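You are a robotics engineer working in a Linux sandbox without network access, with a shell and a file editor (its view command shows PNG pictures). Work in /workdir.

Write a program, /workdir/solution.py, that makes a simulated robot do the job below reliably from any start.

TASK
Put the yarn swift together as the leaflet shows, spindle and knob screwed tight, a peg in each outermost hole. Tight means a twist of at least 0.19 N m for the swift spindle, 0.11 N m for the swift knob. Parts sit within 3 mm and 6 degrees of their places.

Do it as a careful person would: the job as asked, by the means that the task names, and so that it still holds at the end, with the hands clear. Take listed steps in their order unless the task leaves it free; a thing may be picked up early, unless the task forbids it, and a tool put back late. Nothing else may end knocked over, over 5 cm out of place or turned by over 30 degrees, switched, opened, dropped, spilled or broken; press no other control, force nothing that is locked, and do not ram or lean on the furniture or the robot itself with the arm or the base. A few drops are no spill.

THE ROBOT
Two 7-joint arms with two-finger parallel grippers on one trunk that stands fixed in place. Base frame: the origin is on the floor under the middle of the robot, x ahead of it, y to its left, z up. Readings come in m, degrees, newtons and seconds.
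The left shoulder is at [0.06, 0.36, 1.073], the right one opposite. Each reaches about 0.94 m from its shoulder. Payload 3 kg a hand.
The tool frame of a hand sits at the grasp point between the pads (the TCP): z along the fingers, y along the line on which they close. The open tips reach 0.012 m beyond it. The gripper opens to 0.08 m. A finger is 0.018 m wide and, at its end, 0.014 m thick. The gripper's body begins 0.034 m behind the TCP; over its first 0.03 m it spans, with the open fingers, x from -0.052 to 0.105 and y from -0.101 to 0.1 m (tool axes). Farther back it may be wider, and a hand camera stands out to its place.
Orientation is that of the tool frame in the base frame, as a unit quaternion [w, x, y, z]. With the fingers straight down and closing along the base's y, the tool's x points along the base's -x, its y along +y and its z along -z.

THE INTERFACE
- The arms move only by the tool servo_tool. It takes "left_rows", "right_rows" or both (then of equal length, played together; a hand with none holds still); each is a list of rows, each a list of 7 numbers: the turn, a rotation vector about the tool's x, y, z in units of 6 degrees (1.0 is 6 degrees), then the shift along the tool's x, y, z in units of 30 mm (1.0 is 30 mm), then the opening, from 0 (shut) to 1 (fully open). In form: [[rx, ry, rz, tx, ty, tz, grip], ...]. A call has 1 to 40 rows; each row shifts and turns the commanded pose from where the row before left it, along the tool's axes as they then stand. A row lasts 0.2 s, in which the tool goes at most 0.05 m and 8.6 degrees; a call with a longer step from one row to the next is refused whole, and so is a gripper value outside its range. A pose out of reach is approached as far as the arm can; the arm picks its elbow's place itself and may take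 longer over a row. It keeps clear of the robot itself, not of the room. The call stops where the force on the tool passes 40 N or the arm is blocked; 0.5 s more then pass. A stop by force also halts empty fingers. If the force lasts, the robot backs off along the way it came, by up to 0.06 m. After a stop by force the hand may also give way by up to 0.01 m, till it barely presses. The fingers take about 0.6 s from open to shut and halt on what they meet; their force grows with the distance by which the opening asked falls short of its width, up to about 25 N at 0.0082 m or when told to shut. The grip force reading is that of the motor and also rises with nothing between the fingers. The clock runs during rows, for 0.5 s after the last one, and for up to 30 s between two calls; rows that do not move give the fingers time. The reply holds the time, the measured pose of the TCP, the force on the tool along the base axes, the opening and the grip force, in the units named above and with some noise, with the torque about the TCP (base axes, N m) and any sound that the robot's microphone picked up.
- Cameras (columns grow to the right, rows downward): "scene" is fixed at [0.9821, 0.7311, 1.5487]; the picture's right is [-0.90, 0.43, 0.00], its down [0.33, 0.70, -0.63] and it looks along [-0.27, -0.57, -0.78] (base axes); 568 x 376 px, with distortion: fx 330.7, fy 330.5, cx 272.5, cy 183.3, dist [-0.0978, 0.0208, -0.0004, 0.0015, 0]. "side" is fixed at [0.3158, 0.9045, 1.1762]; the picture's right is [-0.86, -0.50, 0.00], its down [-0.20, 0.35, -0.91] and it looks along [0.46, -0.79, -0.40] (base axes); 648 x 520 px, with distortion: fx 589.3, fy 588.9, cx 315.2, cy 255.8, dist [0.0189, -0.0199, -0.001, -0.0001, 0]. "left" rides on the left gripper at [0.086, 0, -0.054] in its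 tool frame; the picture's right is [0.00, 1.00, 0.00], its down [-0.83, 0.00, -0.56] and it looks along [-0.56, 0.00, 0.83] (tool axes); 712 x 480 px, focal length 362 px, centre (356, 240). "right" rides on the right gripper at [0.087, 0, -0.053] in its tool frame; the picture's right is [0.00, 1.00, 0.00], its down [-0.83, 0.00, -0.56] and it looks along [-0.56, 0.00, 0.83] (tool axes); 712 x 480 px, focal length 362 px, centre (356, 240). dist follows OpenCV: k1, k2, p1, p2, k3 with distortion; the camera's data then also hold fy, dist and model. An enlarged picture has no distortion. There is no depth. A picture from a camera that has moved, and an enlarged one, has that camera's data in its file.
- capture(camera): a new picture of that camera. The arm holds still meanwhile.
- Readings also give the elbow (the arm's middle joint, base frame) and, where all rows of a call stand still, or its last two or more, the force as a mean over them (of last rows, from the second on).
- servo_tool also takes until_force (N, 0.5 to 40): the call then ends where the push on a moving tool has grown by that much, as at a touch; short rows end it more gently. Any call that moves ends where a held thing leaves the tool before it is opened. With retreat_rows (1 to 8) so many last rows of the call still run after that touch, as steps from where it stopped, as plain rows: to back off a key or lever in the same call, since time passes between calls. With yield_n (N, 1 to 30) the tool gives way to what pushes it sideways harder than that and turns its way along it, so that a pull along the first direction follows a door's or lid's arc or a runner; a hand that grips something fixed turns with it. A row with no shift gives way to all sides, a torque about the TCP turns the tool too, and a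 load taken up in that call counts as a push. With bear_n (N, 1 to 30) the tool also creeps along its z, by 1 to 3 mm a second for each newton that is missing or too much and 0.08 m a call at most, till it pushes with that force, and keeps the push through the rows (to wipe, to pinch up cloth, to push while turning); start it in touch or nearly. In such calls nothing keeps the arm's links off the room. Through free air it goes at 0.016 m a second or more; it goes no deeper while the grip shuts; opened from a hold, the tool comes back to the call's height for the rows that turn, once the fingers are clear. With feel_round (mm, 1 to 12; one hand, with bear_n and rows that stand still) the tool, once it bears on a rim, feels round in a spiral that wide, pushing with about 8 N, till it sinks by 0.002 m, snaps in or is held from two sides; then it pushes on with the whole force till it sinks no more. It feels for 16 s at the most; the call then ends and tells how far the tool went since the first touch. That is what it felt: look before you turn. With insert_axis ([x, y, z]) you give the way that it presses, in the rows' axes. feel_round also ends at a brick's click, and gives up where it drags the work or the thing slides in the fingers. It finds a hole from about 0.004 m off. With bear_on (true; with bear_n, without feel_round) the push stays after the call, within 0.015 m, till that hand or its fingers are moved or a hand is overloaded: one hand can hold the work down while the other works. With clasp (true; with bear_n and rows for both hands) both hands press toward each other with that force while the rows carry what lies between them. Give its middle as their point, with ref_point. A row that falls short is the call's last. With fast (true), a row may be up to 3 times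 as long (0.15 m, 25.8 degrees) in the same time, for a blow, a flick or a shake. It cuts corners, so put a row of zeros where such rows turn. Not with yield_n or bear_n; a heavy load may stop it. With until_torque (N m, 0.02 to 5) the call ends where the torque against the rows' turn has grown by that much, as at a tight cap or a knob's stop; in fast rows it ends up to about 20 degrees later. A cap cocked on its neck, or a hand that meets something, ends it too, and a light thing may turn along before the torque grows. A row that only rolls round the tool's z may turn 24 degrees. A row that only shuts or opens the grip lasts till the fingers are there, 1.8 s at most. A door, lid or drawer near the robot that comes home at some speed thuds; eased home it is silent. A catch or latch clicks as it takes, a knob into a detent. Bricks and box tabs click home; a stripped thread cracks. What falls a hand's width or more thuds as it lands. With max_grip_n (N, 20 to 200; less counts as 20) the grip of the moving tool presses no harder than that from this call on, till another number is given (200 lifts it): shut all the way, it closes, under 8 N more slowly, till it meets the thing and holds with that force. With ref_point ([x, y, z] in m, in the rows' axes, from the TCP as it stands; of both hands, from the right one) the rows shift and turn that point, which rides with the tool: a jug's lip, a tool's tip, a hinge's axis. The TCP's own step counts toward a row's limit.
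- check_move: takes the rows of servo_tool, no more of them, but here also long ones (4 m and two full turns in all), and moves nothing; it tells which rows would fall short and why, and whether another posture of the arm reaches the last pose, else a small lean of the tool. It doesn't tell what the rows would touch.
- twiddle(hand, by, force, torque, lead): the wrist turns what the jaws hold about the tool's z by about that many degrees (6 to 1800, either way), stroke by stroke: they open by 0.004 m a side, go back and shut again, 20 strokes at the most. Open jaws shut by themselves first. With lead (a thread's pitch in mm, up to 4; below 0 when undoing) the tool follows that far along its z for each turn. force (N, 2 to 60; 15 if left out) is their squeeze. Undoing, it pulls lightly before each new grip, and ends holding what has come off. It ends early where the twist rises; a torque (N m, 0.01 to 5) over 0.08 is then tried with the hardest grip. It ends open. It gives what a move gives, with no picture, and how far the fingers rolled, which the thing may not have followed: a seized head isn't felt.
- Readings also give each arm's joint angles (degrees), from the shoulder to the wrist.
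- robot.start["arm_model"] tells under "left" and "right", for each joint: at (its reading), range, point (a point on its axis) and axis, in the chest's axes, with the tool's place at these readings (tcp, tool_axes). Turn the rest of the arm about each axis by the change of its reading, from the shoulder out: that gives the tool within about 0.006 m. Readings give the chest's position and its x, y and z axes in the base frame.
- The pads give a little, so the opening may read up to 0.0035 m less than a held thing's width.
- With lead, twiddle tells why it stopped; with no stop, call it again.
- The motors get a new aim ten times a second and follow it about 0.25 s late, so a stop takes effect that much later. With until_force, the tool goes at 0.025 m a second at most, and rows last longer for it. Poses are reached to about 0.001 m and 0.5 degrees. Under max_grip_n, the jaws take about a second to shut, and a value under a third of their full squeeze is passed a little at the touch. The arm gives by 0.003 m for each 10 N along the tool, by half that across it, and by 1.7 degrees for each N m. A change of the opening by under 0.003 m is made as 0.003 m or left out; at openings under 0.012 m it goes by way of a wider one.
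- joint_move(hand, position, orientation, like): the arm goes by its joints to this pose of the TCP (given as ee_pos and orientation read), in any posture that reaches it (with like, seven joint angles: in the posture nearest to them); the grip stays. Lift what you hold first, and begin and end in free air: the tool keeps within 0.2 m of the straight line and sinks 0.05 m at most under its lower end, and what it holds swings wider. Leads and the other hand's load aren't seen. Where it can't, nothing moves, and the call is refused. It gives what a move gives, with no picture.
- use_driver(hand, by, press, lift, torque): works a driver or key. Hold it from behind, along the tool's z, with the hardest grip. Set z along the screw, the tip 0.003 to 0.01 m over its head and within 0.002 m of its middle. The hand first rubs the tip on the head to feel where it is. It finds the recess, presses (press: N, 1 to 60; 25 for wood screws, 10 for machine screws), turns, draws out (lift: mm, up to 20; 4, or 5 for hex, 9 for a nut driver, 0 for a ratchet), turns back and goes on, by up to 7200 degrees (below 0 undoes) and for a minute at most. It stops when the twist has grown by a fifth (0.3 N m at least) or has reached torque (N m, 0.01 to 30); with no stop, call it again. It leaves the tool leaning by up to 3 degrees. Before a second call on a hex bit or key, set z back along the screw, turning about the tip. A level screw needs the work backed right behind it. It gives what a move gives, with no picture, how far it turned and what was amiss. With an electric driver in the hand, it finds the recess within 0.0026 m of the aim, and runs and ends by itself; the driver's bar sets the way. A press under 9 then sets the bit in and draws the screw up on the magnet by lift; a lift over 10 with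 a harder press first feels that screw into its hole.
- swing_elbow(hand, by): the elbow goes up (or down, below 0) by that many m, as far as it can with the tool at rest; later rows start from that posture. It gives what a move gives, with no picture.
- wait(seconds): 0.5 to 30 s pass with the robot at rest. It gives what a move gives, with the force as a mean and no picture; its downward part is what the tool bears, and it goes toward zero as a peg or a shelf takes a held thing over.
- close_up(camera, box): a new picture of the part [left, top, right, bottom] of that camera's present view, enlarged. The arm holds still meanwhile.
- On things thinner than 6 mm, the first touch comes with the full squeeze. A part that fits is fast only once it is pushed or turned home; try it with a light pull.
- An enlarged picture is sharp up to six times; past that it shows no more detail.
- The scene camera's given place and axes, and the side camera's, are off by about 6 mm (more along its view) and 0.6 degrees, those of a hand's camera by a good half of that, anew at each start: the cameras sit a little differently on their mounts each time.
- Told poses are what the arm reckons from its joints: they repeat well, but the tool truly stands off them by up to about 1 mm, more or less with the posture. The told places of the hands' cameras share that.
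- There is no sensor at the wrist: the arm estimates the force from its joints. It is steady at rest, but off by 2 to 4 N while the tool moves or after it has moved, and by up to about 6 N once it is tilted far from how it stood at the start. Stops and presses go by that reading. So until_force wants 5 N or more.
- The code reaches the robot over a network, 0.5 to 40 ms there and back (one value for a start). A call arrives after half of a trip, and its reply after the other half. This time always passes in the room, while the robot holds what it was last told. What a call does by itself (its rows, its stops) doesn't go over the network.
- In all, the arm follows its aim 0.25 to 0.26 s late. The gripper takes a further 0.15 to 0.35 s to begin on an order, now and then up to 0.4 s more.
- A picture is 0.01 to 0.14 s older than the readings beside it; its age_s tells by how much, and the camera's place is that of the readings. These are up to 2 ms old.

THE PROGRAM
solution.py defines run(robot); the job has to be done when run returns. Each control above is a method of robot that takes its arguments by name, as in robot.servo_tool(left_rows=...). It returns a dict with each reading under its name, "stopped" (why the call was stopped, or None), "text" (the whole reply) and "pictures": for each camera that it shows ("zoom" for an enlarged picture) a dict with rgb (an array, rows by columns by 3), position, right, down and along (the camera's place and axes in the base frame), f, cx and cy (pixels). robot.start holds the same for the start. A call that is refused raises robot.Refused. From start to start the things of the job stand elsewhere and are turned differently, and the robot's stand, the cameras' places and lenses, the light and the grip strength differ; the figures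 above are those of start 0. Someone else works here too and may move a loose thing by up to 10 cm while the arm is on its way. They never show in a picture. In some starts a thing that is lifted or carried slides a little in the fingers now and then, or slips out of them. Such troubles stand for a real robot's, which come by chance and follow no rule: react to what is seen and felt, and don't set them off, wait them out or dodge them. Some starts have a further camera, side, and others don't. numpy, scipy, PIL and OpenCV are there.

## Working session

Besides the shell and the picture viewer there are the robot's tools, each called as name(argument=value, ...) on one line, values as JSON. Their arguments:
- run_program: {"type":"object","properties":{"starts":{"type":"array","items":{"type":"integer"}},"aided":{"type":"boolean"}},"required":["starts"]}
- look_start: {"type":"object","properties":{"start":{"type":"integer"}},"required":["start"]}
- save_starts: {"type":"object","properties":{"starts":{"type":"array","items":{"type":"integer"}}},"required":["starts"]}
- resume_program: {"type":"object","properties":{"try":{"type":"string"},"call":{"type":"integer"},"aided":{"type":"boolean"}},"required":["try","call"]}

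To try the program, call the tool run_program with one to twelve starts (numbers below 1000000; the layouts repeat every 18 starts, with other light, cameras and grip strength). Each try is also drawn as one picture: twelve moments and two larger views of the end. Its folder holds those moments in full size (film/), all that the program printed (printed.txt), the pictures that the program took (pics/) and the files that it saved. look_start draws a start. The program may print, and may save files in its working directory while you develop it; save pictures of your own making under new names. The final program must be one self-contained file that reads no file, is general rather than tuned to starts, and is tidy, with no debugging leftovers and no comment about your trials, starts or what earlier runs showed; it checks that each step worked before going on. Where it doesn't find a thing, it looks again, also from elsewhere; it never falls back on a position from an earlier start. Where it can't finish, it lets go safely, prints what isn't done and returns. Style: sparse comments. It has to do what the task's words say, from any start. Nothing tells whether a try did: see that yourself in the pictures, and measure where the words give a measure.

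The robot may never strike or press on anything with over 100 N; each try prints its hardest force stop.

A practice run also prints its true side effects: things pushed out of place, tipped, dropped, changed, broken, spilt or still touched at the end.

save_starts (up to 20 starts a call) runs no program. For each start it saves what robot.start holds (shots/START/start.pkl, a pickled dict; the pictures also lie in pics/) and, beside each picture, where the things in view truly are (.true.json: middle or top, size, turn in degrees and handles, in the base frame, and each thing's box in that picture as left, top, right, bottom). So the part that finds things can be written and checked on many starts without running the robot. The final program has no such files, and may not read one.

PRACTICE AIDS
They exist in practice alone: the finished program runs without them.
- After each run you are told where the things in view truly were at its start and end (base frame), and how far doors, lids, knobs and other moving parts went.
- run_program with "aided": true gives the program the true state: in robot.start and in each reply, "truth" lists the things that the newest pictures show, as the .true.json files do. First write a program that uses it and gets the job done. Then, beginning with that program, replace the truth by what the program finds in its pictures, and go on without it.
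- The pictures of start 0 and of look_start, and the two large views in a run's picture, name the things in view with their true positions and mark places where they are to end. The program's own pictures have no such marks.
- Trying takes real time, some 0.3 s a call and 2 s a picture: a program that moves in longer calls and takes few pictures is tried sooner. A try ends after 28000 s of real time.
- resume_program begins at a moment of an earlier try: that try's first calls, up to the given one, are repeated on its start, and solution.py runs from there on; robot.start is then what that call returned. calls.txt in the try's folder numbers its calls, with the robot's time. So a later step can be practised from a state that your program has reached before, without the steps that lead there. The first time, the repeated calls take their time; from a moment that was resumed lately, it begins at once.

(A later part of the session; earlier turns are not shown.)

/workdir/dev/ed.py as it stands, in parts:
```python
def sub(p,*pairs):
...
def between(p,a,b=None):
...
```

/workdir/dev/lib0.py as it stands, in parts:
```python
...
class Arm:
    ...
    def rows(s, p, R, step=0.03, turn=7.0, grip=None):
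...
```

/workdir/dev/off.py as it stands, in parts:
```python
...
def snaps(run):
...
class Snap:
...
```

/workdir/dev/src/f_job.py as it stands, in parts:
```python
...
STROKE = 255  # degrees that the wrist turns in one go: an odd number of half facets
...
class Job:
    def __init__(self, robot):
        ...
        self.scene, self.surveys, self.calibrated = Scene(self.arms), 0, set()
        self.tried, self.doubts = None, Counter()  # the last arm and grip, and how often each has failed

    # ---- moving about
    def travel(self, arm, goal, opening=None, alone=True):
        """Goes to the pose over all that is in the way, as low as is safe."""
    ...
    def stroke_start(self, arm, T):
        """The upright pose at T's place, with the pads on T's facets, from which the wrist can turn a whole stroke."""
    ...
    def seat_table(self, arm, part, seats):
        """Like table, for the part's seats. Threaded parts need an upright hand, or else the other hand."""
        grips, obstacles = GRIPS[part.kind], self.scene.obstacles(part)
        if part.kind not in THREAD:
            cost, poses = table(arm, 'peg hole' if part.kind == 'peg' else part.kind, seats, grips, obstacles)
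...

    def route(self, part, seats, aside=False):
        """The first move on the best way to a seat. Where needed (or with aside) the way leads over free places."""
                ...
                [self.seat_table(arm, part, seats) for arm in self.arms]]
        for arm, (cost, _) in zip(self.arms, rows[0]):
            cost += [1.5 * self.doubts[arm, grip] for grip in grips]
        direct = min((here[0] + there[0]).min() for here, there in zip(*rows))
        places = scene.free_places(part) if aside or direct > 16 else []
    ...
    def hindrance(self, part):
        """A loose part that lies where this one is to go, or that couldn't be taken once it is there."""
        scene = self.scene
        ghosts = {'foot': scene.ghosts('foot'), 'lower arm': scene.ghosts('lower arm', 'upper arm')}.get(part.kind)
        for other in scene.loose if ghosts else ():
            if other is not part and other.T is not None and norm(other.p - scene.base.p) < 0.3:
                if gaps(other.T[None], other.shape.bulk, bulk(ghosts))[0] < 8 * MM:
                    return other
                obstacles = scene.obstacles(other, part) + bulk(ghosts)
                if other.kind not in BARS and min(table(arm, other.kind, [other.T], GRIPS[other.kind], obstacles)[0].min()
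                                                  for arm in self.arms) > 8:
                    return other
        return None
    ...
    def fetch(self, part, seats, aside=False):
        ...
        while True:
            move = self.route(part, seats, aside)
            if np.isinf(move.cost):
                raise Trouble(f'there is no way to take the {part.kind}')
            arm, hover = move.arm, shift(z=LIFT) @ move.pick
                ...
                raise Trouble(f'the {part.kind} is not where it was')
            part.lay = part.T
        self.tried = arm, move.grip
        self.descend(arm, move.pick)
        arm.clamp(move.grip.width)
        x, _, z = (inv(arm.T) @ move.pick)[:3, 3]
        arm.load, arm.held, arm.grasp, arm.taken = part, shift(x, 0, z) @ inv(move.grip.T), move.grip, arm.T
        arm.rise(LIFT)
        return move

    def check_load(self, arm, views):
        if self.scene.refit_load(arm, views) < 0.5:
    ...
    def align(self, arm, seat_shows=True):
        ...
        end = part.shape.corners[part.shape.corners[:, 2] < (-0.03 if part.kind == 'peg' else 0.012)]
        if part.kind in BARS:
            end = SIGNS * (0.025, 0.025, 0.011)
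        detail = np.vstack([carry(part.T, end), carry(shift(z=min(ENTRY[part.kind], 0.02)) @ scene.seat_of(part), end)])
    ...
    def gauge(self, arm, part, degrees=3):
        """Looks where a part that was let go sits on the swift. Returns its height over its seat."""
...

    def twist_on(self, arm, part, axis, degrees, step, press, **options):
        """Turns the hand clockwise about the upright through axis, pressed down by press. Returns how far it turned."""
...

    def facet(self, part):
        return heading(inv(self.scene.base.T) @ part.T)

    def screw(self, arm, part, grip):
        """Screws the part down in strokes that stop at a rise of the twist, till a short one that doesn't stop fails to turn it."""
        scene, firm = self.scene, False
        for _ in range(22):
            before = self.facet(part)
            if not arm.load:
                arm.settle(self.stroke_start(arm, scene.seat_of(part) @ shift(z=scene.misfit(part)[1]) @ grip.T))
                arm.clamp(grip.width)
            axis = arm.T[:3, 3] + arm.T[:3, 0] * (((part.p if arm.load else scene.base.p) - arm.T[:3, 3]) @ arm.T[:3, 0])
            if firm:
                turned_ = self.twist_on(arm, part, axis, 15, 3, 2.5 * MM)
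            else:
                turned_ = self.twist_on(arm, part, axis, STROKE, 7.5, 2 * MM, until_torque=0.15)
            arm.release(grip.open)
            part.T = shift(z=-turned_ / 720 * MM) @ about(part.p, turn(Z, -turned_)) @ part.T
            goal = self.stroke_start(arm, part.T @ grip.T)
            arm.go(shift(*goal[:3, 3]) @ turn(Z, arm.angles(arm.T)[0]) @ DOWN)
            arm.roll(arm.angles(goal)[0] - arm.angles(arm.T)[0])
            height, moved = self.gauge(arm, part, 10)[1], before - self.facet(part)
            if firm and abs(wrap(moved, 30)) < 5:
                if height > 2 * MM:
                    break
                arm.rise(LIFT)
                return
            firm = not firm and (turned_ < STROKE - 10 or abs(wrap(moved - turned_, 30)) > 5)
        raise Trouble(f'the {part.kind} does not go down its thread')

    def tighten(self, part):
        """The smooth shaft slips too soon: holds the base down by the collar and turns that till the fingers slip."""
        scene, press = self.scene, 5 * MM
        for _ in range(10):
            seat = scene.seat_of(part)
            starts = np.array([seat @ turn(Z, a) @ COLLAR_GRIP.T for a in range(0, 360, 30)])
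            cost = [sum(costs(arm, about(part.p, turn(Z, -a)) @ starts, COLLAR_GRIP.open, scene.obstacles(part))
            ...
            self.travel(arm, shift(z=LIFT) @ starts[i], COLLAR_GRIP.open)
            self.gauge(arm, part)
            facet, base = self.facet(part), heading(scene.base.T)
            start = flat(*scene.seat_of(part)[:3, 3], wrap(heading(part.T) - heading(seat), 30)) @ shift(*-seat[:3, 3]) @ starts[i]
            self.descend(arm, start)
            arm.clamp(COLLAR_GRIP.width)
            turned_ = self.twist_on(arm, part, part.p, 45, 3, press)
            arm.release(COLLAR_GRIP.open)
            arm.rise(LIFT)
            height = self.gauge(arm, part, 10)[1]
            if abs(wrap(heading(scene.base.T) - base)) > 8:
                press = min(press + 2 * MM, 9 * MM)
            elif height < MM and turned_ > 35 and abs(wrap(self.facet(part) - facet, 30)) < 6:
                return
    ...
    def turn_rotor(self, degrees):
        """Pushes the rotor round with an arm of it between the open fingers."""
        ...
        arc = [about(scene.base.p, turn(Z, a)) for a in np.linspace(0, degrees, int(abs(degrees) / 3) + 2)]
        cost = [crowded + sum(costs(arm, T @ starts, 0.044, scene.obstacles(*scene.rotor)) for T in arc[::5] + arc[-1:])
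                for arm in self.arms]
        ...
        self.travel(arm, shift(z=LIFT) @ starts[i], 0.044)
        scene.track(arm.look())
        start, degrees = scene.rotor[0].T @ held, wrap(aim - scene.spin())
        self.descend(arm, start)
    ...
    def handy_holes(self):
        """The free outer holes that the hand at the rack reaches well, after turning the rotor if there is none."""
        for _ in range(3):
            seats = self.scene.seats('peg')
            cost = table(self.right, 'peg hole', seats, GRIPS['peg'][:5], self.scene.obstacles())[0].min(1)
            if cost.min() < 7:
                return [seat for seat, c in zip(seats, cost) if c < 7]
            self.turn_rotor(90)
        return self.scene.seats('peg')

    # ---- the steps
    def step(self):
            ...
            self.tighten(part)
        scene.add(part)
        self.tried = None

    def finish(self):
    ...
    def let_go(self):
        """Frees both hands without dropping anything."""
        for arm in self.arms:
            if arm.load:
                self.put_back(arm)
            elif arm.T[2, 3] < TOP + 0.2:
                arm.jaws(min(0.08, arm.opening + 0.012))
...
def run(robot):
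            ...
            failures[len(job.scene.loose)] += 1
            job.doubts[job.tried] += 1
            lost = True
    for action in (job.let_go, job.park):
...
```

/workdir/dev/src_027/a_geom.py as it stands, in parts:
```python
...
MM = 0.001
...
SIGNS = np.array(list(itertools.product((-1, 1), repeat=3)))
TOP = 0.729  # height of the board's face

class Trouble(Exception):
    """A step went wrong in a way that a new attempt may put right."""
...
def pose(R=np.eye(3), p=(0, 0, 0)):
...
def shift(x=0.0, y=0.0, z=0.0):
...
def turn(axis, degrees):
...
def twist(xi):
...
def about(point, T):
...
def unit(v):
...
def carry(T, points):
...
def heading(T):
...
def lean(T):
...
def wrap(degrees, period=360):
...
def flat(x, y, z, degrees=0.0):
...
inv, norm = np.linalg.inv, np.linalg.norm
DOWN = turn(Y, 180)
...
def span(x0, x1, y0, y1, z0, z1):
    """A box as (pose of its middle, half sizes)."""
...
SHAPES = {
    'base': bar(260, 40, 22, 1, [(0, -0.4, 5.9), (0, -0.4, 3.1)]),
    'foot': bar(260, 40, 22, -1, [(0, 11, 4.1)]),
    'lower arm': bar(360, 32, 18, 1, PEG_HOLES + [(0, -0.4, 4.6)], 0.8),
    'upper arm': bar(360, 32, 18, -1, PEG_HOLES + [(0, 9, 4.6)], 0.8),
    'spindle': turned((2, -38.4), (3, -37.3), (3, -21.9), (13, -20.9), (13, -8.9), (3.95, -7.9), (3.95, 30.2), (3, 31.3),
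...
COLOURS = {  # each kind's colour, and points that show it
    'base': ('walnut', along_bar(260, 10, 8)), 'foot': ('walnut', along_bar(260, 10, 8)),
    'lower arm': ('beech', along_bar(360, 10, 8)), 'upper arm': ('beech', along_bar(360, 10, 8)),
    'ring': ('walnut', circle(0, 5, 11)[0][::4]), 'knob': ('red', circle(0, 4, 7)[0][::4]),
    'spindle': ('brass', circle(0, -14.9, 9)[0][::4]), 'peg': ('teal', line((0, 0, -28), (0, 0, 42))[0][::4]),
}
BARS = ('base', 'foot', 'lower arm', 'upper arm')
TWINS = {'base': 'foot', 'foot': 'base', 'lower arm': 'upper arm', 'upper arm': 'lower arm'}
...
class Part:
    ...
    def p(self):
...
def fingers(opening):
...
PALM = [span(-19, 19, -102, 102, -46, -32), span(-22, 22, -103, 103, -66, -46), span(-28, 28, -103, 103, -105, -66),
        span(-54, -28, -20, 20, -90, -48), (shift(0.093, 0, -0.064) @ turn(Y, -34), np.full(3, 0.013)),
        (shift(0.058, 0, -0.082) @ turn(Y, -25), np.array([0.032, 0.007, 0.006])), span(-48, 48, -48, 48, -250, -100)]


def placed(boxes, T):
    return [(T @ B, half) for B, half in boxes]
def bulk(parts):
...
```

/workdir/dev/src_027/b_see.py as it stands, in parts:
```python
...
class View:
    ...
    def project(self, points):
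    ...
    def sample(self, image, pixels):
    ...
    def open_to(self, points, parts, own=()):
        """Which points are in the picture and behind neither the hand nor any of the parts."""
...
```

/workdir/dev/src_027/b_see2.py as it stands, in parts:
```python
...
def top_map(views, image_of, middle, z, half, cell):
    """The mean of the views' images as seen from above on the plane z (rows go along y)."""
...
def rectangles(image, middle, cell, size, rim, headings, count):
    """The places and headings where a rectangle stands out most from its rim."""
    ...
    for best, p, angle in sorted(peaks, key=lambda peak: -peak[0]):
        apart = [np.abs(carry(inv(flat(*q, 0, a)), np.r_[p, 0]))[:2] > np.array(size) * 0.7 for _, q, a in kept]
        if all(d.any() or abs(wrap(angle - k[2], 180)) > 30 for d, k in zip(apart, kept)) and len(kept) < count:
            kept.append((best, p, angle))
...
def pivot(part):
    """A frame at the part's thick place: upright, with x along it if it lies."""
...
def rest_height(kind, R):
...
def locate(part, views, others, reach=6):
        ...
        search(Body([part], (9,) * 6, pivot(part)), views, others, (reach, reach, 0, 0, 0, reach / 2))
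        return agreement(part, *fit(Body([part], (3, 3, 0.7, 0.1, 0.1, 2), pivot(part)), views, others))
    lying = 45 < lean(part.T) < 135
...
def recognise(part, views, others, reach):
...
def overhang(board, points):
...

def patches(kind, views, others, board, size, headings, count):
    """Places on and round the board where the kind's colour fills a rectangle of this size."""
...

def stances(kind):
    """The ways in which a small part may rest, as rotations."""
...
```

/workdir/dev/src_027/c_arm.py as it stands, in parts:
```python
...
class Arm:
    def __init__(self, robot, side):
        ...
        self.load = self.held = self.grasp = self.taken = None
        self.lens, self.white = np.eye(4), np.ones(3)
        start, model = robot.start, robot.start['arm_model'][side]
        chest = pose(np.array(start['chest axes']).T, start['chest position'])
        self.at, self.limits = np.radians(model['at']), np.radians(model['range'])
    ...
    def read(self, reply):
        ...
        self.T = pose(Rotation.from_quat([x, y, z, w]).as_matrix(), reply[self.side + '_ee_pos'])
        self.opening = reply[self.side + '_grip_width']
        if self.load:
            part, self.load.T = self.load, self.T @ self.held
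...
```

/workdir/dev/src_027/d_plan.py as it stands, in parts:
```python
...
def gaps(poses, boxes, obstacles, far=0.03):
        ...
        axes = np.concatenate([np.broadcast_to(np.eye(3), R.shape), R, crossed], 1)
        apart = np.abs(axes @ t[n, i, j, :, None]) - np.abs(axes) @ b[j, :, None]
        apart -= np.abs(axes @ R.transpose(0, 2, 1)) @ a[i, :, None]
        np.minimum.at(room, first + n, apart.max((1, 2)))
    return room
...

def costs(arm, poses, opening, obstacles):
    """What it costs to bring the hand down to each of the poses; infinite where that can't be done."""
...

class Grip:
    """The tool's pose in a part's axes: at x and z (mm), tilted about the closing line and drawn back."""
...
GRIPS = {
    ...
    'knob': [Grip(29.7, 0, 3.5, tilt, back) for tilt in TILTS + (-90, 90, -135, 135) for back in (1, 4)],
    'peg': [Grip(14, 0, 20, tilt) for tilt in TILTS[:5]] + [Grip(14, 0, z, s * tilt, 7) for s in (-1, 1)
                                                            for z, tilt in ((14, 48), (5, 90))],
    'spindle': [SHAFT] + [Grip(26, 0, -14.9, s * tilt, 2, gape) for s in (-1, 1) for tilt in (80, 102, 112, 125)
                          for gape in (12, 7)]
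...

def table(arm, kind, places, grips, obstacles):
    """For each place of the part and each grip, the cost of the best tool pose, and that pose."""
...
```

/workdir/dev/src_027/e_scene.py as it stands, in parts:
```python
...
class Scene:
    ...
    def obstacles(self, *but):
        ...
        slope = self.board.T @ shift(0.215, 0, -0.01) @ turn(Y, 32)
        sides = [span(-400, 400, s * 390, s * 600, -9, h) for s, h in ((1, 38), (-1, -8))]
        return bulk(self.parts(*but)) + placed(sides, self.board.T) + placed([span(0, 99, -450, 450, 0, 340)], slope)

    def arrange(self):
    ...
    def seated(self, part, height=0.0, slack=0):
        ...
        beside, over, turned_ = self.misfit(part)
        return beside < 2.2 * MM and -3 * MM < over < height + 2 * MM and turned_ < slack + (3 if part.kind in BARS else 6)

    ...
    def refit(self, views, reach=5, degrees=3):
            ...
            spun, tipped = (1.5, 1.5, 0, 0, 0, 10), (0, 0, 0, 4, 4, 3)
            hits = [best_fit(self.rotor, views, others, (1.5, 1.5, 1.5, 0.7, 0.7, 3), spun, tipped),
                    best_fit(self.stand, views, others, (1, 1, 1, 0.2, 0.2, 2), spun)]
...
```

View /workdir/view/s.png

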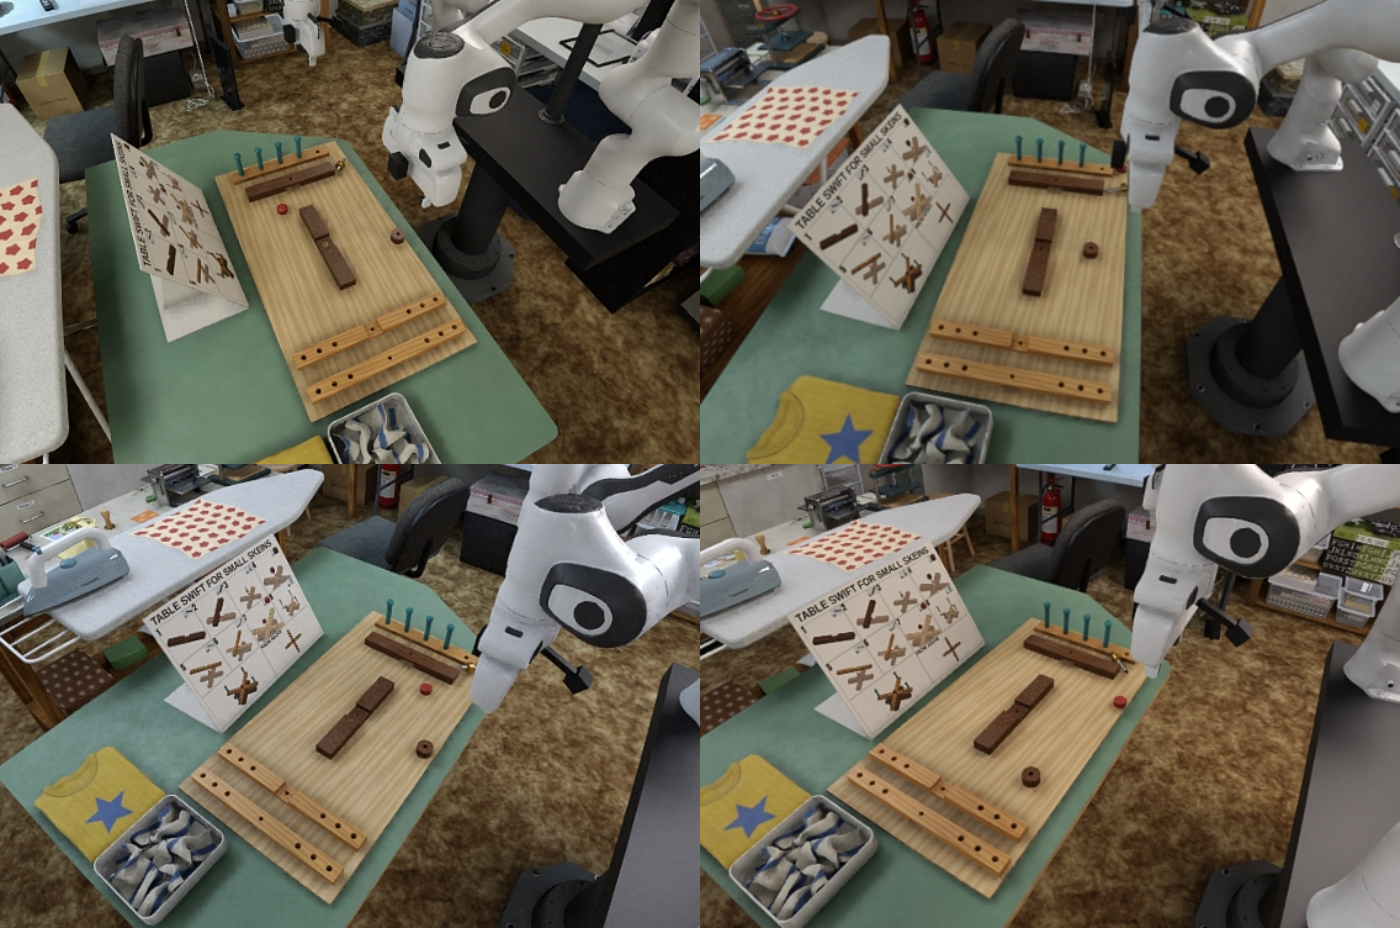

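```bash
cd /workdir; cat > dev/t33.py <<'E'
exec(open('/workdir/dev/off.py').read())
for run in sys.argv[1:]:
    d=[d for d in snaps(run) if d['name']=='take_in'][1]; s=Snap(run,d); sc=s.scene
    for v in s.views[2:]:
        log=np.log((cv2.GaussianBlur(v.rgb,(0,0),0.8)+6)/(v.arm.white+6)); F=np.dstack([log.mean(2),log[...,0]-log[...,1],log[...,1]-log[...,2]]).astype(np.float32)
        pegs=np.vstack([carry(p.T,COLOURS['peg'][1]) for p in sc.parts() if p.kind=='peg'])
        tab=carry(sc.board.T,np.array([(x,y,-0.009) for x in np.arange(-0.1,0.15,0.02) for y in(-0.4,-0.43,-0.46)]))
        o=run
        for P in(pegs,tab):
            P=P[v.open_to(P,[])]
            if len(P): c=v.sample(F,v.project(P)[0][None])[0]; o+=f' | {np.round(np.percentile(c,10,0),2)} {np.round(np.percentile(c,90,0),2)}'
        print(o)
E
python3 dev/t33.py 027_start0 027_start2 027_start16 027_start12 027_start11 027_start7
```

```text
027_start0 | [-1.08 -0.76 -0.32] [-0.65 -0.53 -0.17] | [-0.29 -0.4  -0.14] [-0.23 -0.36 -0.12]
027_start0 | [-0.64 -0.86 -0.36] [-0.31 -0.24 -0.14]
027_start2 | [-0.79 -0.76 -0.29] [-0.37 -0.53 -0.17] | [-0.07 -0.34 -0.14] [-0.03 -0.31 -0.13]
027_start2 | [-0.43 -0.83 -0.32] [-0.13 -0.28 -0.16]
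027_start16 | [-0.94 -0.77 -0.25] [-0.56 -0.62 -0.16] | [-0.29 -0.36 -0.09] [-0.19 -0.33 -0.08]
027_start16 | [-1.07 -0.88 -0.28] [-0.55 -0.24 -0.08] | [-0.55 -0.37 -0.08] [-0.5  -0.35 -0.07]
027_start12 | [-1.06 -0.77 -0.31] [-0.58 -0.52 -0.17] | [-0.23 -0.35 -0.14] [-0.19 -0.33 -0.12]
027_start12 | [-0.72 -0.82 -0.35] [-0.36 -0.26 -0.16] | [-0.18 -0.34 -0.16] [-0.07 -0.32 -0.11]
027_start11 | [-1.05 -0.81 -0.33] [-0.57 -0.58 -0.21] | [-0.22 -0.37 -0.17] [-0.17 -0.34 -0.15]
027_start11 | [-0.66 -0.86 -0.36] [-0.36 -0.29 -0.19]
027_start7 | [-1.06 -0.77 -0.3 ] [-0.8  -0.55 -0.2 ] | [-0.25 -0.38 -0.14] [-0.2  -0.35 -0.12]
027_start7 | [-0.8  -0.86 -0.37] [-0.43 -0.26 -0.18]
```

```bash
cd /workdir; cat > /tmp/e2.py <<'E'
exec(open('/workdir/dev/ed.py').read())
import re
# ---- geometry
sub('a_geom.py',("TOP = 0.729  # height of the board's face","TABLE, TOP = 0.72, 0.729  # heights of the table and of the board on it"),
 ("""def placed(boxes, T):""","""SIGHT = [(shift(0.047, 0, -0.06) @ turn(Y, -38), np.array([0.008, 0.012, 0.05]))]  # from a hovering camera to the grasp


def placed(boxes, T):"""),
 ("span(-48, 48, -48, 48, -250, -100)]\n\n\nSIGHT","span(-48, 48, -48, 48, -250, -100)]\nSIGHT"))
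# ---- arm
sub('c_arm.py',("        self.lens, self.white = np.eye(4), np.ones(3)\n","        self.lens, self.white = np.eye(4), np.ones(3)\n        self.shunned = []  # tool poses with which the present step has failed\n"),
 ("        self.opening = reply[self.side + '_grip_width']\n","        self.opening, self.torque = reply[self.side + '_grip_width'], reply[self.side + '_moment'][2]\n"))
# ---- planning
sub('d_plan.py',(between('d_plan.py','def costs(','class Grip'),''),(between('d_plan.py','def table(','Move = '),''),
 ("""[Grip(14, 0, z, s * tilt, 7) for s in (-1, 1)
                                                            for z, tilt in ((14, 48), (5, 90))],""",
  """[Grip(14, 0, z, s * tilt, back, gape) for s in (-1, 1)
            for z, tilt, back in ((14, 54, 10), (-8, 54, 11), (14, 90, 7), (-15, 90, 7)) for gape in (12, 7)],"""),
 ("'peg': [Grip(14, 0, 20, tilt) for tilt in TILTS[:5]] + [Grip(14, 0, z, s * tilt, back, gape) for s in (-1, 1)\n            for z,","'peg': [Grip(14, 0, 20, tilt) for tilt in TILTS[:5]]\n    + [Grip(14, 0, z, s * tilt, back, gape) for s in (-1, 1)\n       for z,"))
sub('e_scene.py',("""        sides = [span(-400, 400, s * 390, s * 600, -9, h) for s, h in ((1, 38), (-1, -8))]
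        return bulk(self.parts(*but)) + placed(sides, self.board.T) + placed([span(0, 99, -450, 450, 0, 340)], slope)
""","""        return (bulk(self.parts(*but)) + placed([span(-400, 400, 390, 600, -9, 38)], self.board.T)
                + placed([span(0, 99, -450, 450, 0, 340)], slope))

    def costs(self, arm, poses, opening, obstacles):
        \"\"\"What it costs to bring the hand down to each of the poses; infinite where that can't be done.\"\"\"
        hand, cost = fingers(opening) + PALM, np.full(len(poses), np.inf)
        floor = np.where(overhang(self.board, poses[:, :3, 3]) > 0, TABLE, TOP)
        at = np.flatnonzero((poses[:, 2, 2] < -0.55) & (lowest(poses, hand) > floor + 0.8 * MM))
        strain = arm.strain(poses[at])
        at, strain = at[np.isfinite(strain)], strain[np.isfinite(strain)]
        T = poses[at]
        room = np.min([gaps(shift(z=z) @ T, hand, obstacles, 0.015) for z in (0, LIFT / 2, LIFT)], 0)
        room[gaps(T, hand, bulk([self.board]), MM) < 0.8 * MM] = 0
        twisted = apart(T, arm.T)
        away = np.minimum(1, norm(T[:, :2, 3] - arm.T[:2, 3], axis=1) / 0.04 + 2 * twisted) + 0.1 * twisted
        awkward = 4 * (1 + T[:, 2, 2]) + 8 * np.abs(T[:, 2, 1]) + 4 * (1 - room / 0.015) ** 2
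        blind = 4 * (gaps(T, SIGHT, obstacles, MM) < 0)
        failed = sum(1.5 * (apart(T, S) < 0.6) * (norm(T[:, :3, 3] - S[:3, 3], axis=1) < 0.012) for S in arm.shunned)
        cost[at] = np.where(room > 2.5 * MM, strain + awkward + away + blind + failed, np.inf)
        return cost

    def table(self, arm, kind, places, grips, obstacles):
        \"\"\"For each place of the part and each grip, the cost of the best tool pose, and that pose.\"\"\"
        poses = np.array([alike(kind, T) for T in places])[:, None] @ np.array([grip.T for grip in grips])[:, None]
        cost = np.zeros(poses.shape[:3])
        for opening in {grip.open for grip in grips}:
            at = [grip.open == opening for grip in grips]
            cost[:, at] = self.costs(arm, poses[:, at].reshape(-1, 4, 4), opening, obstacles).reshape(cost[:, at].shape)
        best = np.take_along_axis(poses, cost.argmin(2)[..., None, None, None], 2)[:, :, 0]
        return cost.min(2) + [grip.cost / 2 for grip in grips], best

    def reach(self, part, obstacles):
        \"\"\"The least that it costs to take the part where it lies.\"\"\"
        return min(self.table(arm, part.kind, [part.T], GRIPS[part.kind], obstacles)[0].min() for arm in self.arms)
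"""),
 ("        return beside < 2.2 * MM and -3 * MM < over < height + 2 * MM and","        return beside < (3 if part.kind == 'peg' else 2.2) * MM and -5 * MM < over < height + 2 * MM \\\n            and"),
 ("""            hits = [best_fit(self.rotor, views, others, (1.5, 1.5, 1.5, 0.7, 0.7, 3), spun, tipped),""",
  """            play = (1.5, 1.5, 0.7, 0.2, 0.2, 3) if self.stand[-1].kind == 'knob' else (1.5, 1.5, 1.5, 0.7, 0.7, 3)
            hits = [best_fit(self.rotor, views, others, play, spun, tipped),"""),
 (between('e_scene.py','            if part.kind in BARS:\n                score, T = find_bar','        part.lay = part.T\n\n    def take_in'),
  """            best, finder = (0.6, None), find_bar if part.kind in BARS else find_small
            for level in LEVELS:
                if best[0] < 0.7:
                    sockets = self.sockets(part.kind) + seats if level == 0 else []
                    for score, T in finder(part.kind, views, self.parts(), self.board, sockets, level):
                        if level == 0 or gaps(T[None], part.shape.bulk, bulk(self.parts()))[0] < 4 * MM:
                            best = max(best, (score - 0.05 * bool(level), T), key=lambda b: b[0])
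            part.T = best[1]
"""))
sub('d_plan.py',("class Grip:","""def apart(poses, T):
    \"\"\"About how far each pose is turned from T, in radians.\"\"\"
    return np.sqrt(np.abs(3 - (poses[:, :3, :3] * T[:3, :3]).sum((1, 2))))


class Grip:"""))
s=open('/workdir/dev/src/d_plan.py').read().replace('        apart = np.abs(axes','        clear = np.abs(axes').replace('        apart -= np','        clear -= np').replace('apart.max((1, 2))','clear.max((1, 2))'); open('/workdir/dev/src/d_plan.py','w').write(s)
s=open('/workdir/dev/src/b_see2.py').read().replace('        apart = [np.abs(carry','        beside = [np.abs(carry').replace('zip(apart, kept)','zip(beside, kept)'); open('/workdir/dev/src/b_see2.py','w').write(s)
# ---- finding
sub('b_see2.py',("""        return agreement(part, *fit(Body([part], (3, 3, 0.7, 0.1, 0.1, 2), pivot(part)), views, others))""",
"""        level = lean(part.T) < 1 and part.p[2] < TOP + 0.014
        sigma = (3, 3, 0.7, 0.1, 0.1, 2) if level else (3, 3, 1.5, 2, 1, 2)
        return agreement(part, *fit(Body([part], sigma, pivot(part)), views, others))"""),
 (between('b_see2.py','def patches(','def stances('),'''def patches(kind, views, others, board, size, headings, count, level=0.0):
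    """Places on and round the board where the kind's colour fills a rectangle of this size."""
    ticks, colour = np.arange(-0.55, 0.55, 2.5 * MM), COLOURS[kind][0]
    near = overhang(board, board.p + np.stack(np.broadcast_arrays(ticks, ticks[:, None], 0), -1))
    covers = [p for p in others if not level or p.kind not in COLOURS or COLOURS[p.kind][0] == colour]
    image = top_map(views, lambda v: (v.tint(colour), v.free_of(covers)), board.p, TOP + 0.013 + level, 0.55, 2.5 * MM)
    image *= np.clip(1 - near / 0.2, 0, 1)
    return [(p, a) for strength, p, a in rectangles(image, board.p, 2.5 * MM, size, 0.015, headings, count) if strength > 0.12]


LEVELS = (0, 0.005, 0.012, 0.022, 0.036, 0.054, 0.072)  # by how much other parts may prop a part up


def tips(level, half):
    """The tilts of a long part that is propped up: none, or with one of its ends down."""
    tip = np.degrees(np.arcsin(min(level / half, 0.6)))
    return {0, tip, -tip}


def find_bar(kind, views, others, board, seats, level):
    """Scores and poses for a bar: on a seat, or where its colour is and its notch shows the right way up."""
    size = np.ptp(SHAPES[kind].corners, axis=0)
    for trial in [Part(kind, seat) for seat in seats]:
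        yield recognise(trial, views, others, 8), trial.T
    spots = patches(kind, views, others, board, size[:2], np.arange(0, 180, 2), 4, level)
    for (p, angle), tip in itertools.product(spots, tips(level, size[0] / 2)):
        trials = [Part(k, flat(*p, TOP + size[2] / 2 + level, angle) @ turn(Y, tip)) for k in (kind, TWINS[kind])]
        if level:
            search(Body(trials[:1], (9,) * 6, trials[0].T), views, others, (0, 18, 9, 0, 3, 4))
            fit(Body(trials[:1], (1, 5, 5, 8, 4, 4), trials[0].T), views, others, (6, 4, 3))
        search(Body(trials[:1], (9,) * 6, trials[0].T), views, others, (45, 2, 0, 0, 0, 0) if level else (45, 18, 0, 0, 0, 2))
        score, detail = recognise(trials[0], views, others, 4) - 2 * overhang(board, trials[0].p), []
        trials[1].T = trials[0].T
        for trial in trials:
            points, hits = fit(Body([trial], (0.1,) * 6), views, others, (2,))
            detail.append(share(hits[norm(points - trial.p, axis=1) < 0.8 * size[1]], 30))
        if detail[0] > detail[1]:
            yield score, trials[0].T


'''),
 (between('b_see2.py','def stances('),'''def stances(kind, level):
    """The ways in which a small part may rest, as rotations."""
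    def around(tilts, step):
        return [turn(Z, a) @ turn(Y, tilt) for tilt in tilts for a in range(0, 360, step)]
    if kind in ('spindle', 'peg'):
        return around([(87 if kind == 'peg' else 102) + tip for tip in tips(level, 0.042)], 15)
    return [np.eye(4)] + around([28], 45) + (around([90], 20)[:9] if kind == 'ring' else around([90], 30) + [turn(X, 180)])


def find_small(kind, views, others, board, sockets, level):
    """Scores and poses for a small part: at a patch of its colour, or standing in one of the sockets."""
    guesses, side, poses = list(sockets), {'spindle': 0.018, 'peg': 0.014}.get(kind, 0.03), stances(kind, level)
    for spot, _ in patches(kind, views, others, board, (side, side), [0], 4, level):
        floor = TABLE if overhang(board, np.r_[spot, TOP]) > 0.01 else TOP
        heights = [rest_height(kind, poses[0] if level else R) - 0.004 * (0 < lean(R) < 45) + floor - TOP + level for R in poses]
        trials = [Part(kind, flat(*(spot - carry(R, COLOURS[kind][1].mean(0))[:2]), z) @ R) for R, z in zip(poses, heights)]
        reach = (30 if kind == 'peg' else 9, 9, 6 * bool(level), 0, 0, 0)
        scores = [search(Body([t], (9,) * 6, pivot(t)), views, others, reach) for t in trials]
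        guesses += [trials[k].T for k in {0, *np.argsort(scores)[-3:]}]
    for trial in [Part(kind, T) for T in guesses]:
        score = recognise(trial, views, others, 4) - 0.5 * overhang(board, trial.p)
        yield score + 0.06 * (lean(trial.T) < 1 and score > 0.5), trial.T
'''),
 ("    return {0, tip, -tip}","    return (0, tip, -tip) if level else (0,)"))
# ---- job
s=open('/workdir/dev/src/f_job.py').read()
s=re.sub(r'(?<![_.\w])table\(', 'scene.table(', s); s=re.sub(r'(?<![_.\w])costs\(', 'scene.costs(', s)
open('/workdir/dev/src/f_job.py','w').write(s)
sub('f_job.py',
 ("        self.tried, self.doubts = None, Counter()  # the last arm and grip, and how often each has failed\n","        self.move = None  # the one that is being made\n"),
 ("        grips, obstacles = GRIPS[part.kind], self.scene.obstacles(part)\n","        scene, grips, obstacles = self.scene, GRIPS[part.kind], self.scene.obstacles(part)\n"),
 ("""        for arm, (cost, _) in zip(self.arms, rows[0]):
            cost += [1.5 * self.doubts[arm, grip] for grip in grips]
""",""),
 ("""                obstacles = scene.obstacles(other, part) + bulk(ghosts)
                if other.kind not in BARS and min(scene.table(arm, other.kind, [other.T], GRIPS[other.kind], obstacles)[0].min()
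                                                  for arm in self.arms) > 8:
""","""                if other.kind not in BARS and scene.reach(other, scene.obstacles(other, part) + bulk(ghosts)) > 8:
"""),
 ("""            move = self.route(part, seats, aside)
            if np.isinf(move.cost):
                raise""","""            self.move = move = self.route(part, seats, aside)
            if np.isinf(move.cost):
                self.make_room(part)
                raise"""),
 ("        self.tried = arm, move.grip\n",""),
 ("move.grip, arm.T\n        arm.rise(LIFT)\n","move.grip, arm.T\n        arm.rise(0.025)\n"),
 ("    def check_load(self",'''    def make_room(self, part):
        """Turns the rotor off a part that can't be taken, or draws the part aside with the fingertips on its top."""
        scene = self.scene
        for degrees in (45, -45, 25, -25) if scene.rotor else ():
            rotor = placed(bulk(scene.rotor), about(scene.base.p, turn(Z, degrees)))
            if np.isfinite(scene.reach(part, scene.obstacles(part, *scene.rotor) + rotor)) \\
                    and np.isinf(scene.reach(part, scene.obstacles(part))):
                return self.turn_rotor(degrees)
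        obstacles, ways = scene.obstacles(part), [0.035 * turn(Z, a)[:3, 0] for a in range(0, 360, 20)]
        room = [gaps(np.array([shift(*k * way) @ part.T for k in (0.2, 0.4, 0.7, 1)]), part.shape.bulk, obstacles).sum()
                - 0.5 * way @ unit(part.p - scene.board.p) for way in ways]
        way, corners = ways[np.argmax(room)], carry(part.T, part.shape.corners)
        top = corners[corners[:, 2].argmax()]
        touch = np.r_[0.8 * top[:2] + 0.2 * part.p[:2], top[2] + 0.012]
        starts = np.array([flat(*touch, a) @ DOWN for a in range(0, 360, 15)])
        arm, start = self.cheapest(starts, lambda arm: sum(scene.costs(arm, shift(*k * way) @ starts, 0, obstacles) for k in (0, 1)))
        self.travel(arm, shift(z=LIFT) @ start, 0)
        arm.go(shift(z=0.008) @ start, 0.015)
        arm.go(shift(z=-0.003) @ start, MM, until_force=5)
        arm.follow([shift(*k * way) @ shift(z=-MM) @ arm.T for k in np.linspace(0, 1, 15)], rest=2)
        return arm.rise(LIFT)

    def cheapest(self, poses, cost_for):
        """The arm and the pose that cost least."""
        cost = np.array([cost_for(arm) for arm in self.arms])
        side, i = np.unravel_index(cost.argmin(), cost.shape)
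        if np.isinf(cost[side, i]):
            raise Trouble('neither hand can get to the work')
        return self.arms[side], poses[i]

    def check_load(self'''),
 (between('f_job.py','    def twist_on(','    def facet('),'''    def twist_on(self, arm, axis, degrees, step, press, **options):
        """Turns the hand clockwise about the upright through axis, pressed down by press.

        Returns how far it turned, and by how much the torque grew."""
        arm.follow([shift(z=-press * k) @ arm.T for k in (0.5, 1, 1)])
        start, torque, angles = arm.T, arm.torque, np.linspace(0, degrees, int(np.ceil(degrees / step)) + 1)[1:]
        arm.follow([shift(z=-a / 360 * MM) @ about(axis, turn(Z, -a)) @ start for a in angles], **options)
        return (heading(start @ inv(arm.T)) + 30) % 360 - 30, arm.torque - torque

'''),
 (between('f_job.py','    def screw(','    def tighten('),'''    def screw(self, arm, part, grip):
        """Screws the part down in strokes that stop at a rise of the twist.

        Such a stop backs off a little, so the last stroke is a short one that goes through and fails to turn the part."""
        scene, firm = self.scene, False
        for _ in range(30):
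            facet, base = self.facet(part), heading(scene.base.T)
            if not arm.load:
                arm.settle(self.stroke_start(arm, scene.seat_of(part) @ shift(z=scene.misfit(part)[1]) @ grip.T))
                arm.clamp(grip.width)
            axis = arm.T[:3, 3] + arm.T[:3, 0] * (((part.p if arm.load else scene.base.p) - arm.T[:3, 3]) @ arm.T[:3, 0])
            if firm:
                turned_, torque = self.twist_on(arm, axis, 20, 3, 2.5 * MM)
            else:
                turned_, torque = self.twist_on(arm, axis, STROKE, 7.5, 2 * MM, until_torque=0.25)
            arm.release(grip.open)
            part.T = shift(z=-turned_ / 720 * MM) @ about(part.p, turn(Z, -turned_)) @ part.T
            goal = self.stroke_start(arm, part.T @ grip.T)
            arm.go(shift(*goal[:3, 3]) @ turn(Z, arm.angles(arm.T)[0]) @ DOWN)
            arm.roll(arm.angles(goal)[0] - arm.angles(arm.T)[0])
            down, moved = self.gauge(arm, part, 10) < 1.6 * MM, facet - self.facet(part)
            resisted = part.kind == 'spindle' or torque > 0.15 or wrap(base - heading(scene.base.T)) > 2
            if firm and down and resisted and abs(wrap(moved - 3, 30)) < 6:
                arm.rise(LIFT)
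                return
            firm = down and (abs(wrap(moved - turned_, 30)) > 4 or not firm and turned_ < STROKE - 10)
        raise Trouble(f'the {part.kind} does not go down its thread')

'''),
 (between('f_job.py','            seat = scene.seat_of(part)\n            starts','            self.gauge(arm, part)\n            facet, base'),'''            starts = np.array([scene.seat_of(part) @ turn(Z, a) @ COLLAR_GRIP.T for a in range(0, 360, 30)])
            arm, start = self.cheapest(starts, lambda arm: sum(
                scene.costs(arm, about(part.p, turn(Z, -a)) @ starts, COLLAR_GRIP.open, scene.obstacles(part)) for a in (0, 22, 45)))
            seat = scene.seat_of(part)
            self.travel(arm, shift(z=LIFT) @ start, COLLAR_GRIP.open)
'''),
 ("@ shift(*-seat[:3, 3]) @ starts[i]","@ shift(*-seat[:3, 3]) @ start"),
 ("            turned_ = self.twist_on(arm, part, part.p, 45, 3, press)\n","            turned_ = self.twist_on(arm, part.p, 45, 3, press)[0]\n"),
 ("            height = self.gauge(arm, part, 10)[1]\n","            height = self.gauge(arm, part, 10)\n"),
 ("elif height < MM and turned_","elif height < 1.5 * MM and turned_"),
 (between('f_job.py','        cost = [crowded + sum','        scene.track(arm.look())\n        start, degrees'),'''        arm, start = self.cheapest(starts, lambda arm: crowded + sum(
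            scene.costs(arm, T @ starts, 0.044, scene.obstacles(*scene.rotor)) for T in arc[::5] + arc[-1:]))
        held, aim = inv(scene.rotor[0].T) @ start, scene.spin() + degrees
        self.travel(arm, shift(z=LIFT) @ start, 0.044)
'''),
 ("""        for _ in range(3):
            seats = self.scene.seats('peg')
            cost = scene.table(self.right, 'peg hole', seats, GRIPS['peg'][:5], self.scene.obstacles())[0].min(1)
""","""        scene = self.scene
        for _ in range(3):
            seats = scene.seats('peg')
            cost = scene.table(self.right, 'peg hole', seats, GRIPS['peg'][:5], scene.obstacles())[0].min(1)
"""),
 ("        return self.scene.seats('peg')\n","        return scene.seats('peg')\n"),
 ("        scene.add(part)\n        self.tried = None\n","        scene.add(part)\n        self.move, self.left.shunned, self.right.shunned = None, [], []\n"),
 ("""        \"\"\"Frees both hands without dropping anything.\"\"\"
""","""        \"\"\"Frees both hands without dropping anything.\"\"\"
        if self.move:
            self.move.arm.shunned += [self.move.pick, self.move.place]
            self.move = None
"""),
 ("            job.doubts[job.tried] += 1\n",""),
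)
E
cp -r dev/src dev/src_028pre; python3 /tmp/e2.py && sh dev/build.sh && python3 -m pyflakes solution.py 2>/dev/null | head; cat dev/t10.py
```

```text
exec(open('/workdir/dev/off.py').read())
import time
class R0: pass
def true_scene(s,J):
    sc=J.scene; tp=true_parts(s)
    for p in tp:
        t=getattr(p,'true',None)
        if p.kind in('board','rack','base'): getattr(sc,p.kind).T=p.T
        else:
            q=[q for q in sc.loose if q.kind==p.kind and q.T is None][0]; q.T=p.T
            if p.kind in('spindle','ring') and t['tilt']>5: q.T=POSES[s][p.kind]
    return sc
if not os.path.exists('/tmp/poses.pkl'):
    __name__='x'; exec(open('/workdir/dev/t6.py').read()); POSES={}
    for s in range(18):
        _,V=views_of(str(s)); tp=true_parts(s); board,rack=[p for p in tp if p.kind in('board','rack')]; POSES[s]={}
        for v in V:
            anchor(v,[board,rack],[]); P=carry(board.T,np.random.uniform(-1,1,(900,3))*[0.19,0.36,0]); P=P[v.open_to(P,[])]
            if len(P): v.arm.white=np.median(v.sample(v.rgb,v.project(P)[0][None])[0],0); v.tint('red')
        for p in tp:
            if p.kind in('spindle','ring') and p.true['tilt']>5:
                sc,T=find_small(p.kind,V,[q for q in tp if q.kind in BARS+('rack','peg')],board); T[:3,3]=p.p; POSES[s][p.kind]=T; print(s,p.kind,sc,lean(T),p.true['tilt'])
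    pickle.dump(POSES,open('/tmp/poses.pkl','wb'))
POSES=pickle.load(open('/tmp/poses.pkl','rb'))
def desc(m,part): return f"{m.arm.side[0].upper()} c{m.cost:.1f} x{m.grip.T[0,3]*1000:.0f} t{m.grip.tilt} r{m.arm.angles(m.pick)[0]:.0f}"+(f">{m.arm.angles(m.place)[0]:.0f}" if m.seat else f" ASIDE{m.place[:2,3].round(2)}")
for s in map(int,sys.argv[1:]):
    r=R0(); r.start=pickle.load(open(f'shots/{s}/start.pkl','rb')); J=Job(r); sc=true_scene(s,J); o=f'{s}: '; t0=time.time()
    for n in range(20):
        if not sc.loose: break
        kind=sc.loose[0].kind; part=min([p for p in sc.loose if p.kind==kind],key=lambda p:p.p[0])
        def tr(d):
            global o; o+=' SPIN'
            for p in sc.rotor: p.T=about(sc.base.p,turn(Z,d))@p.T
        J.turn_rotor=tr
        seats=J.handy_holes() if kind=='peg' else sc.seats(kind)
        other=J.hindrance(part); m=J.route(other,sc.seats(other.kind),True) if other else J.route(part,seats); p=other or part
        if np.isinf(m.cost): o+=f' | {p.kind} IMPOSSIBLE'; 
        else: o+=f' | {p.kind[:3]} {desc(m,p)}'
        if np.isinf(m.cost) and other: other.T=None
        elif np.isinf(m.cost) or m.seat:
            part.T=m.place@inv(m.grip.T) if kind=='peg' else seats[0]; sc.add(part)
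        else: p.T=m.place@inv(m.grip.T)
    print(o,'%.0fs'%(time.time()-t0),flush=True)
```

```bash
cd /workdir; (python3 dev/t10.py 0 1 2 3 4 5 6 7 8 > /tmp/a.txt &  python3 dev/t10.py 9 10 11 12 13 14 15 16 17 > /tmp/b.txt; wait); cat /tmp/a.txt /tmp/b.txt | sed 's/ | peg.*SPIN.* \([0-9]*s\)$/ \1/' | cut -c1-330
```

```text
0:  | foo R c9.1 x71 t34 r180>180 | spi R c4.3 x2 t102 r48>-90 | rin L c4.3 x-0 t0 r-0>0 | kno L c11.5 x-0 t-12 r-30 ASIDE[0.6  0.32] | low L c2.8 x36 t0 r0>-90 | upp L c3.6 x50 t0 r-0>0 | kno L c1.3 x-0 t0 r-0>60 6s
1:  | rin L c10.5 x-0 t0 r-0 ASIDE[0.65 0.07] | foo R c9.1 x71 t34 r180>180 | spi R c4.1 x2 t102 r-39>-90 | rin L c4.3 x-0 t0 r0>0 | kno L c10.0 x-0 t-12 r-60 ASIDE[0.65 0.02] | low L c3.4 x36 t0 r-0>-90 | upp L c3.6 x50 t0 r0>0 | kno L c1.4 x-0 t0 r0>60 8s
2:  | rin L c10.0 x-0 t0 r-0 ASIDE[0.6  0.27] | foo R c9.1 x71 t34 r180>180 | spi R c4.1 x2 t102 r-34>-90 | rin L c4.0 x-0 t0 r-0>0 | low L c2.8 x36 t0 r0>-90 | upp L c3.6 x50 t0 r-0>0 | kno L c1.4 x-0 t0 r0>60 6s
3:  | rin L c10.5 x-0 t0 r0 ASIDE[0.65 0.07] | foo R c9.1 x71 t34 r180>180 | spi R c4.8 x2 t102 r-2>-90 | rin L c4.3 x-0 t0 r0>0 | low L c2.8 x36 t0 r0>-90 | upp L c3.6 x50 t0 r-0>0 | kno L c1.4 x-0 t0 r0>60 7s
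4:  | foo R c9.1 x71 t34 r180>180 | spi R c4.1 x2 t102 r65>-90 | rin L c4.3 x-0 t0 r30>-0 | low L c2.8 x36 t0 r-0>-90 | upp L c3.9 x50 t0 r-173>0 | kno L c2.7 x-0 t0 r45>60 6s
5:  | rin L c10.5 x-0 t0 r0 ASIDE[0.65 0.07] | foo R c9.1 x71 t34 r180>180 | spi R c4.0 x-2 t-102 r14>90 | rin L c4.3 x-0 t0 r-0>-0 | low L c2.8 x36 t0 r0>-90 | upp L c3.6 x50 t0 r0>0 | kno L c1.4 x-0 t0 r0>60 7s
6:  | foo R c9.1 x71 t34 r180>180 | spi R c5.0 x-2 t-80 r-82>90 | rin L c4.8 x-0 t-25 r-180>-0 | low L c2.8 x36 t0 r0>-90 | upp L c3.6 x50 t0 r-0>0 | kno L c1.4 x-0 t0 r-0>60 4s
7:  | foo L c3.5 x50 t12 r-188>-180 | spi R c4.8 x2 t112 r96>-90 | rin L c4.6 x0 t12 r2>-0 | low L c2.8 x36 t0 r-0>-90 | upp L c3.6 x50 t0 r0>0 | kno R c10.9 x0 t12 r180 ASIDE[0.66 0.02] | kno L c1.4 x-0 t0 r-0>60 8s
8:  | rin L c10.5 x-0 t0 r0 ASIDE[0.6  0.07] | foo L c5.1 x70 t0 r-185>-180 | spi R c5.2 x2 t102 r-14>-90 | rin L c4.3 x-0 t0 r0>0 | low L c2.8 x36 t0 r-0>-90 | upp L c6.7 x50 t-12 r-5>0 | kno L c1.4 x-0 t0 r-0>60 4s
9:  | foo R c9.1 x71 t34 r180>180 | spi R c18.8 x8 t102 r71 ASIDE[0.59 0.07] | spi R c4.0 x2 t102 r-0>-90 | rin L c4.3 x-0 t0 r0>0 | low L c4.1 x36 t12 r-177>90 | upp L c3.6 x50 t0 r0>0 | kno L c1.4 x-0 t0 r0>60 6s
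10:  | rin L c10.5 x-0 t0 r0 ASIDE[0.65 0.07] | foo L c3.5 x50 t12 r-183>-180 | spi R c5.1 x2 t112 r27>-90 | rin L c4.3 x-0 t0 r0>-0 | low L c2.8 x36 t0 r-2>-90 | upp L c3.6 x50 t0 r0>0 | kno L c1.4 x-0 t0 r-0>60 4s
11:  | foo R c9.4 x71 t34 r180>180 | spi R c24.0 x17 t90 r-46 ASIDE[0.59 0.07] | spi R c4.0 x-2 t-102 r0>90 | rin L c4.3 x-0 t0 r0>0 | low L c2.8 x36 t0 r-0>-90 | upp L c3.6 x50 t0 r0>0 | kno L c1.4 x-0 t0 r0>60 6s
12:  | foo L c22.5 x-111 t-25 r-92 ASIDE[ 0.64 -0.03] | foo L c3.0 x50 t0 r-180>0 | spi R c8.0 x-2 t-102 r32>90 | rin L c4.4 x-0 t0 r-60>0 | low L c2.8 x36 t0 r0>-90 | upp L c3.6 x50 t0 r-0>0 | kno L c1.4 x-0 t0 r0>60 6s
13:  | foo R c9.1 x71 t34 r180>180 | spi R c4.1 x2 t102 r-44>-90 | rin L c4.4 x-0 t0 r-60>0 | low L c2.8 x36 t0 r1>-90 | upp L c3.6 x50 t0 r0>0 | kno L c3.7 x-0 t0 r45>60 5s
14:  | foo R c9.1 x71 t34 r180>180 | spi R c4.0 x2 t102 r13>-90 | rin L c4.1 x-0 t0 r0>0 | low L c2.8 x36 t0 r9>-90 | upp L c3.6 x50 t0 r-0>0 | kno L c1.4 x-0 t0 r0>60 6s
15:  | foo L c10.4 x71 t34 r-180>-180 | spi L c17.3 x8 t102 r-32 ASIDE[0.69 0.02] | spi R c4.0 x2 t102 r-0>-90 | rin L c4.3 x-0 t0 r0>0 | low L c3.4 x36 t0 r0>-90 | upp L c3.6 x50 t0 r0>0 | kno L c1.4 x-0 t0 r0>60 9s
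16:  | rin L c9.4 x-0 t0 r0 ASIDE[0.6  0.32] | foo L c7.3 x70 t25 r-188>-180 | spi L c1.2 x0 t0 r-210>60 | rin L c3.7 x-0 t0 r0>0 | low L c5.2 x36 t0 r0>-90 | upp L c3.8 x50 t0 r-175>0 | kno L c1.4 x-0 t0 r0>60 6s
17:  | foo L c4.6 x70 t12 r-190>-180 | spi R c4.1 x-2 t-102 r-71>90 | rin L c4.4 x-0 t0 r-75>0 | low L c2.8 x36 t0 r0>-90 | upp L c3.6 x50 t0 r-0>0 | kno L c1.4 x-0 t0 r0>60 4s
```

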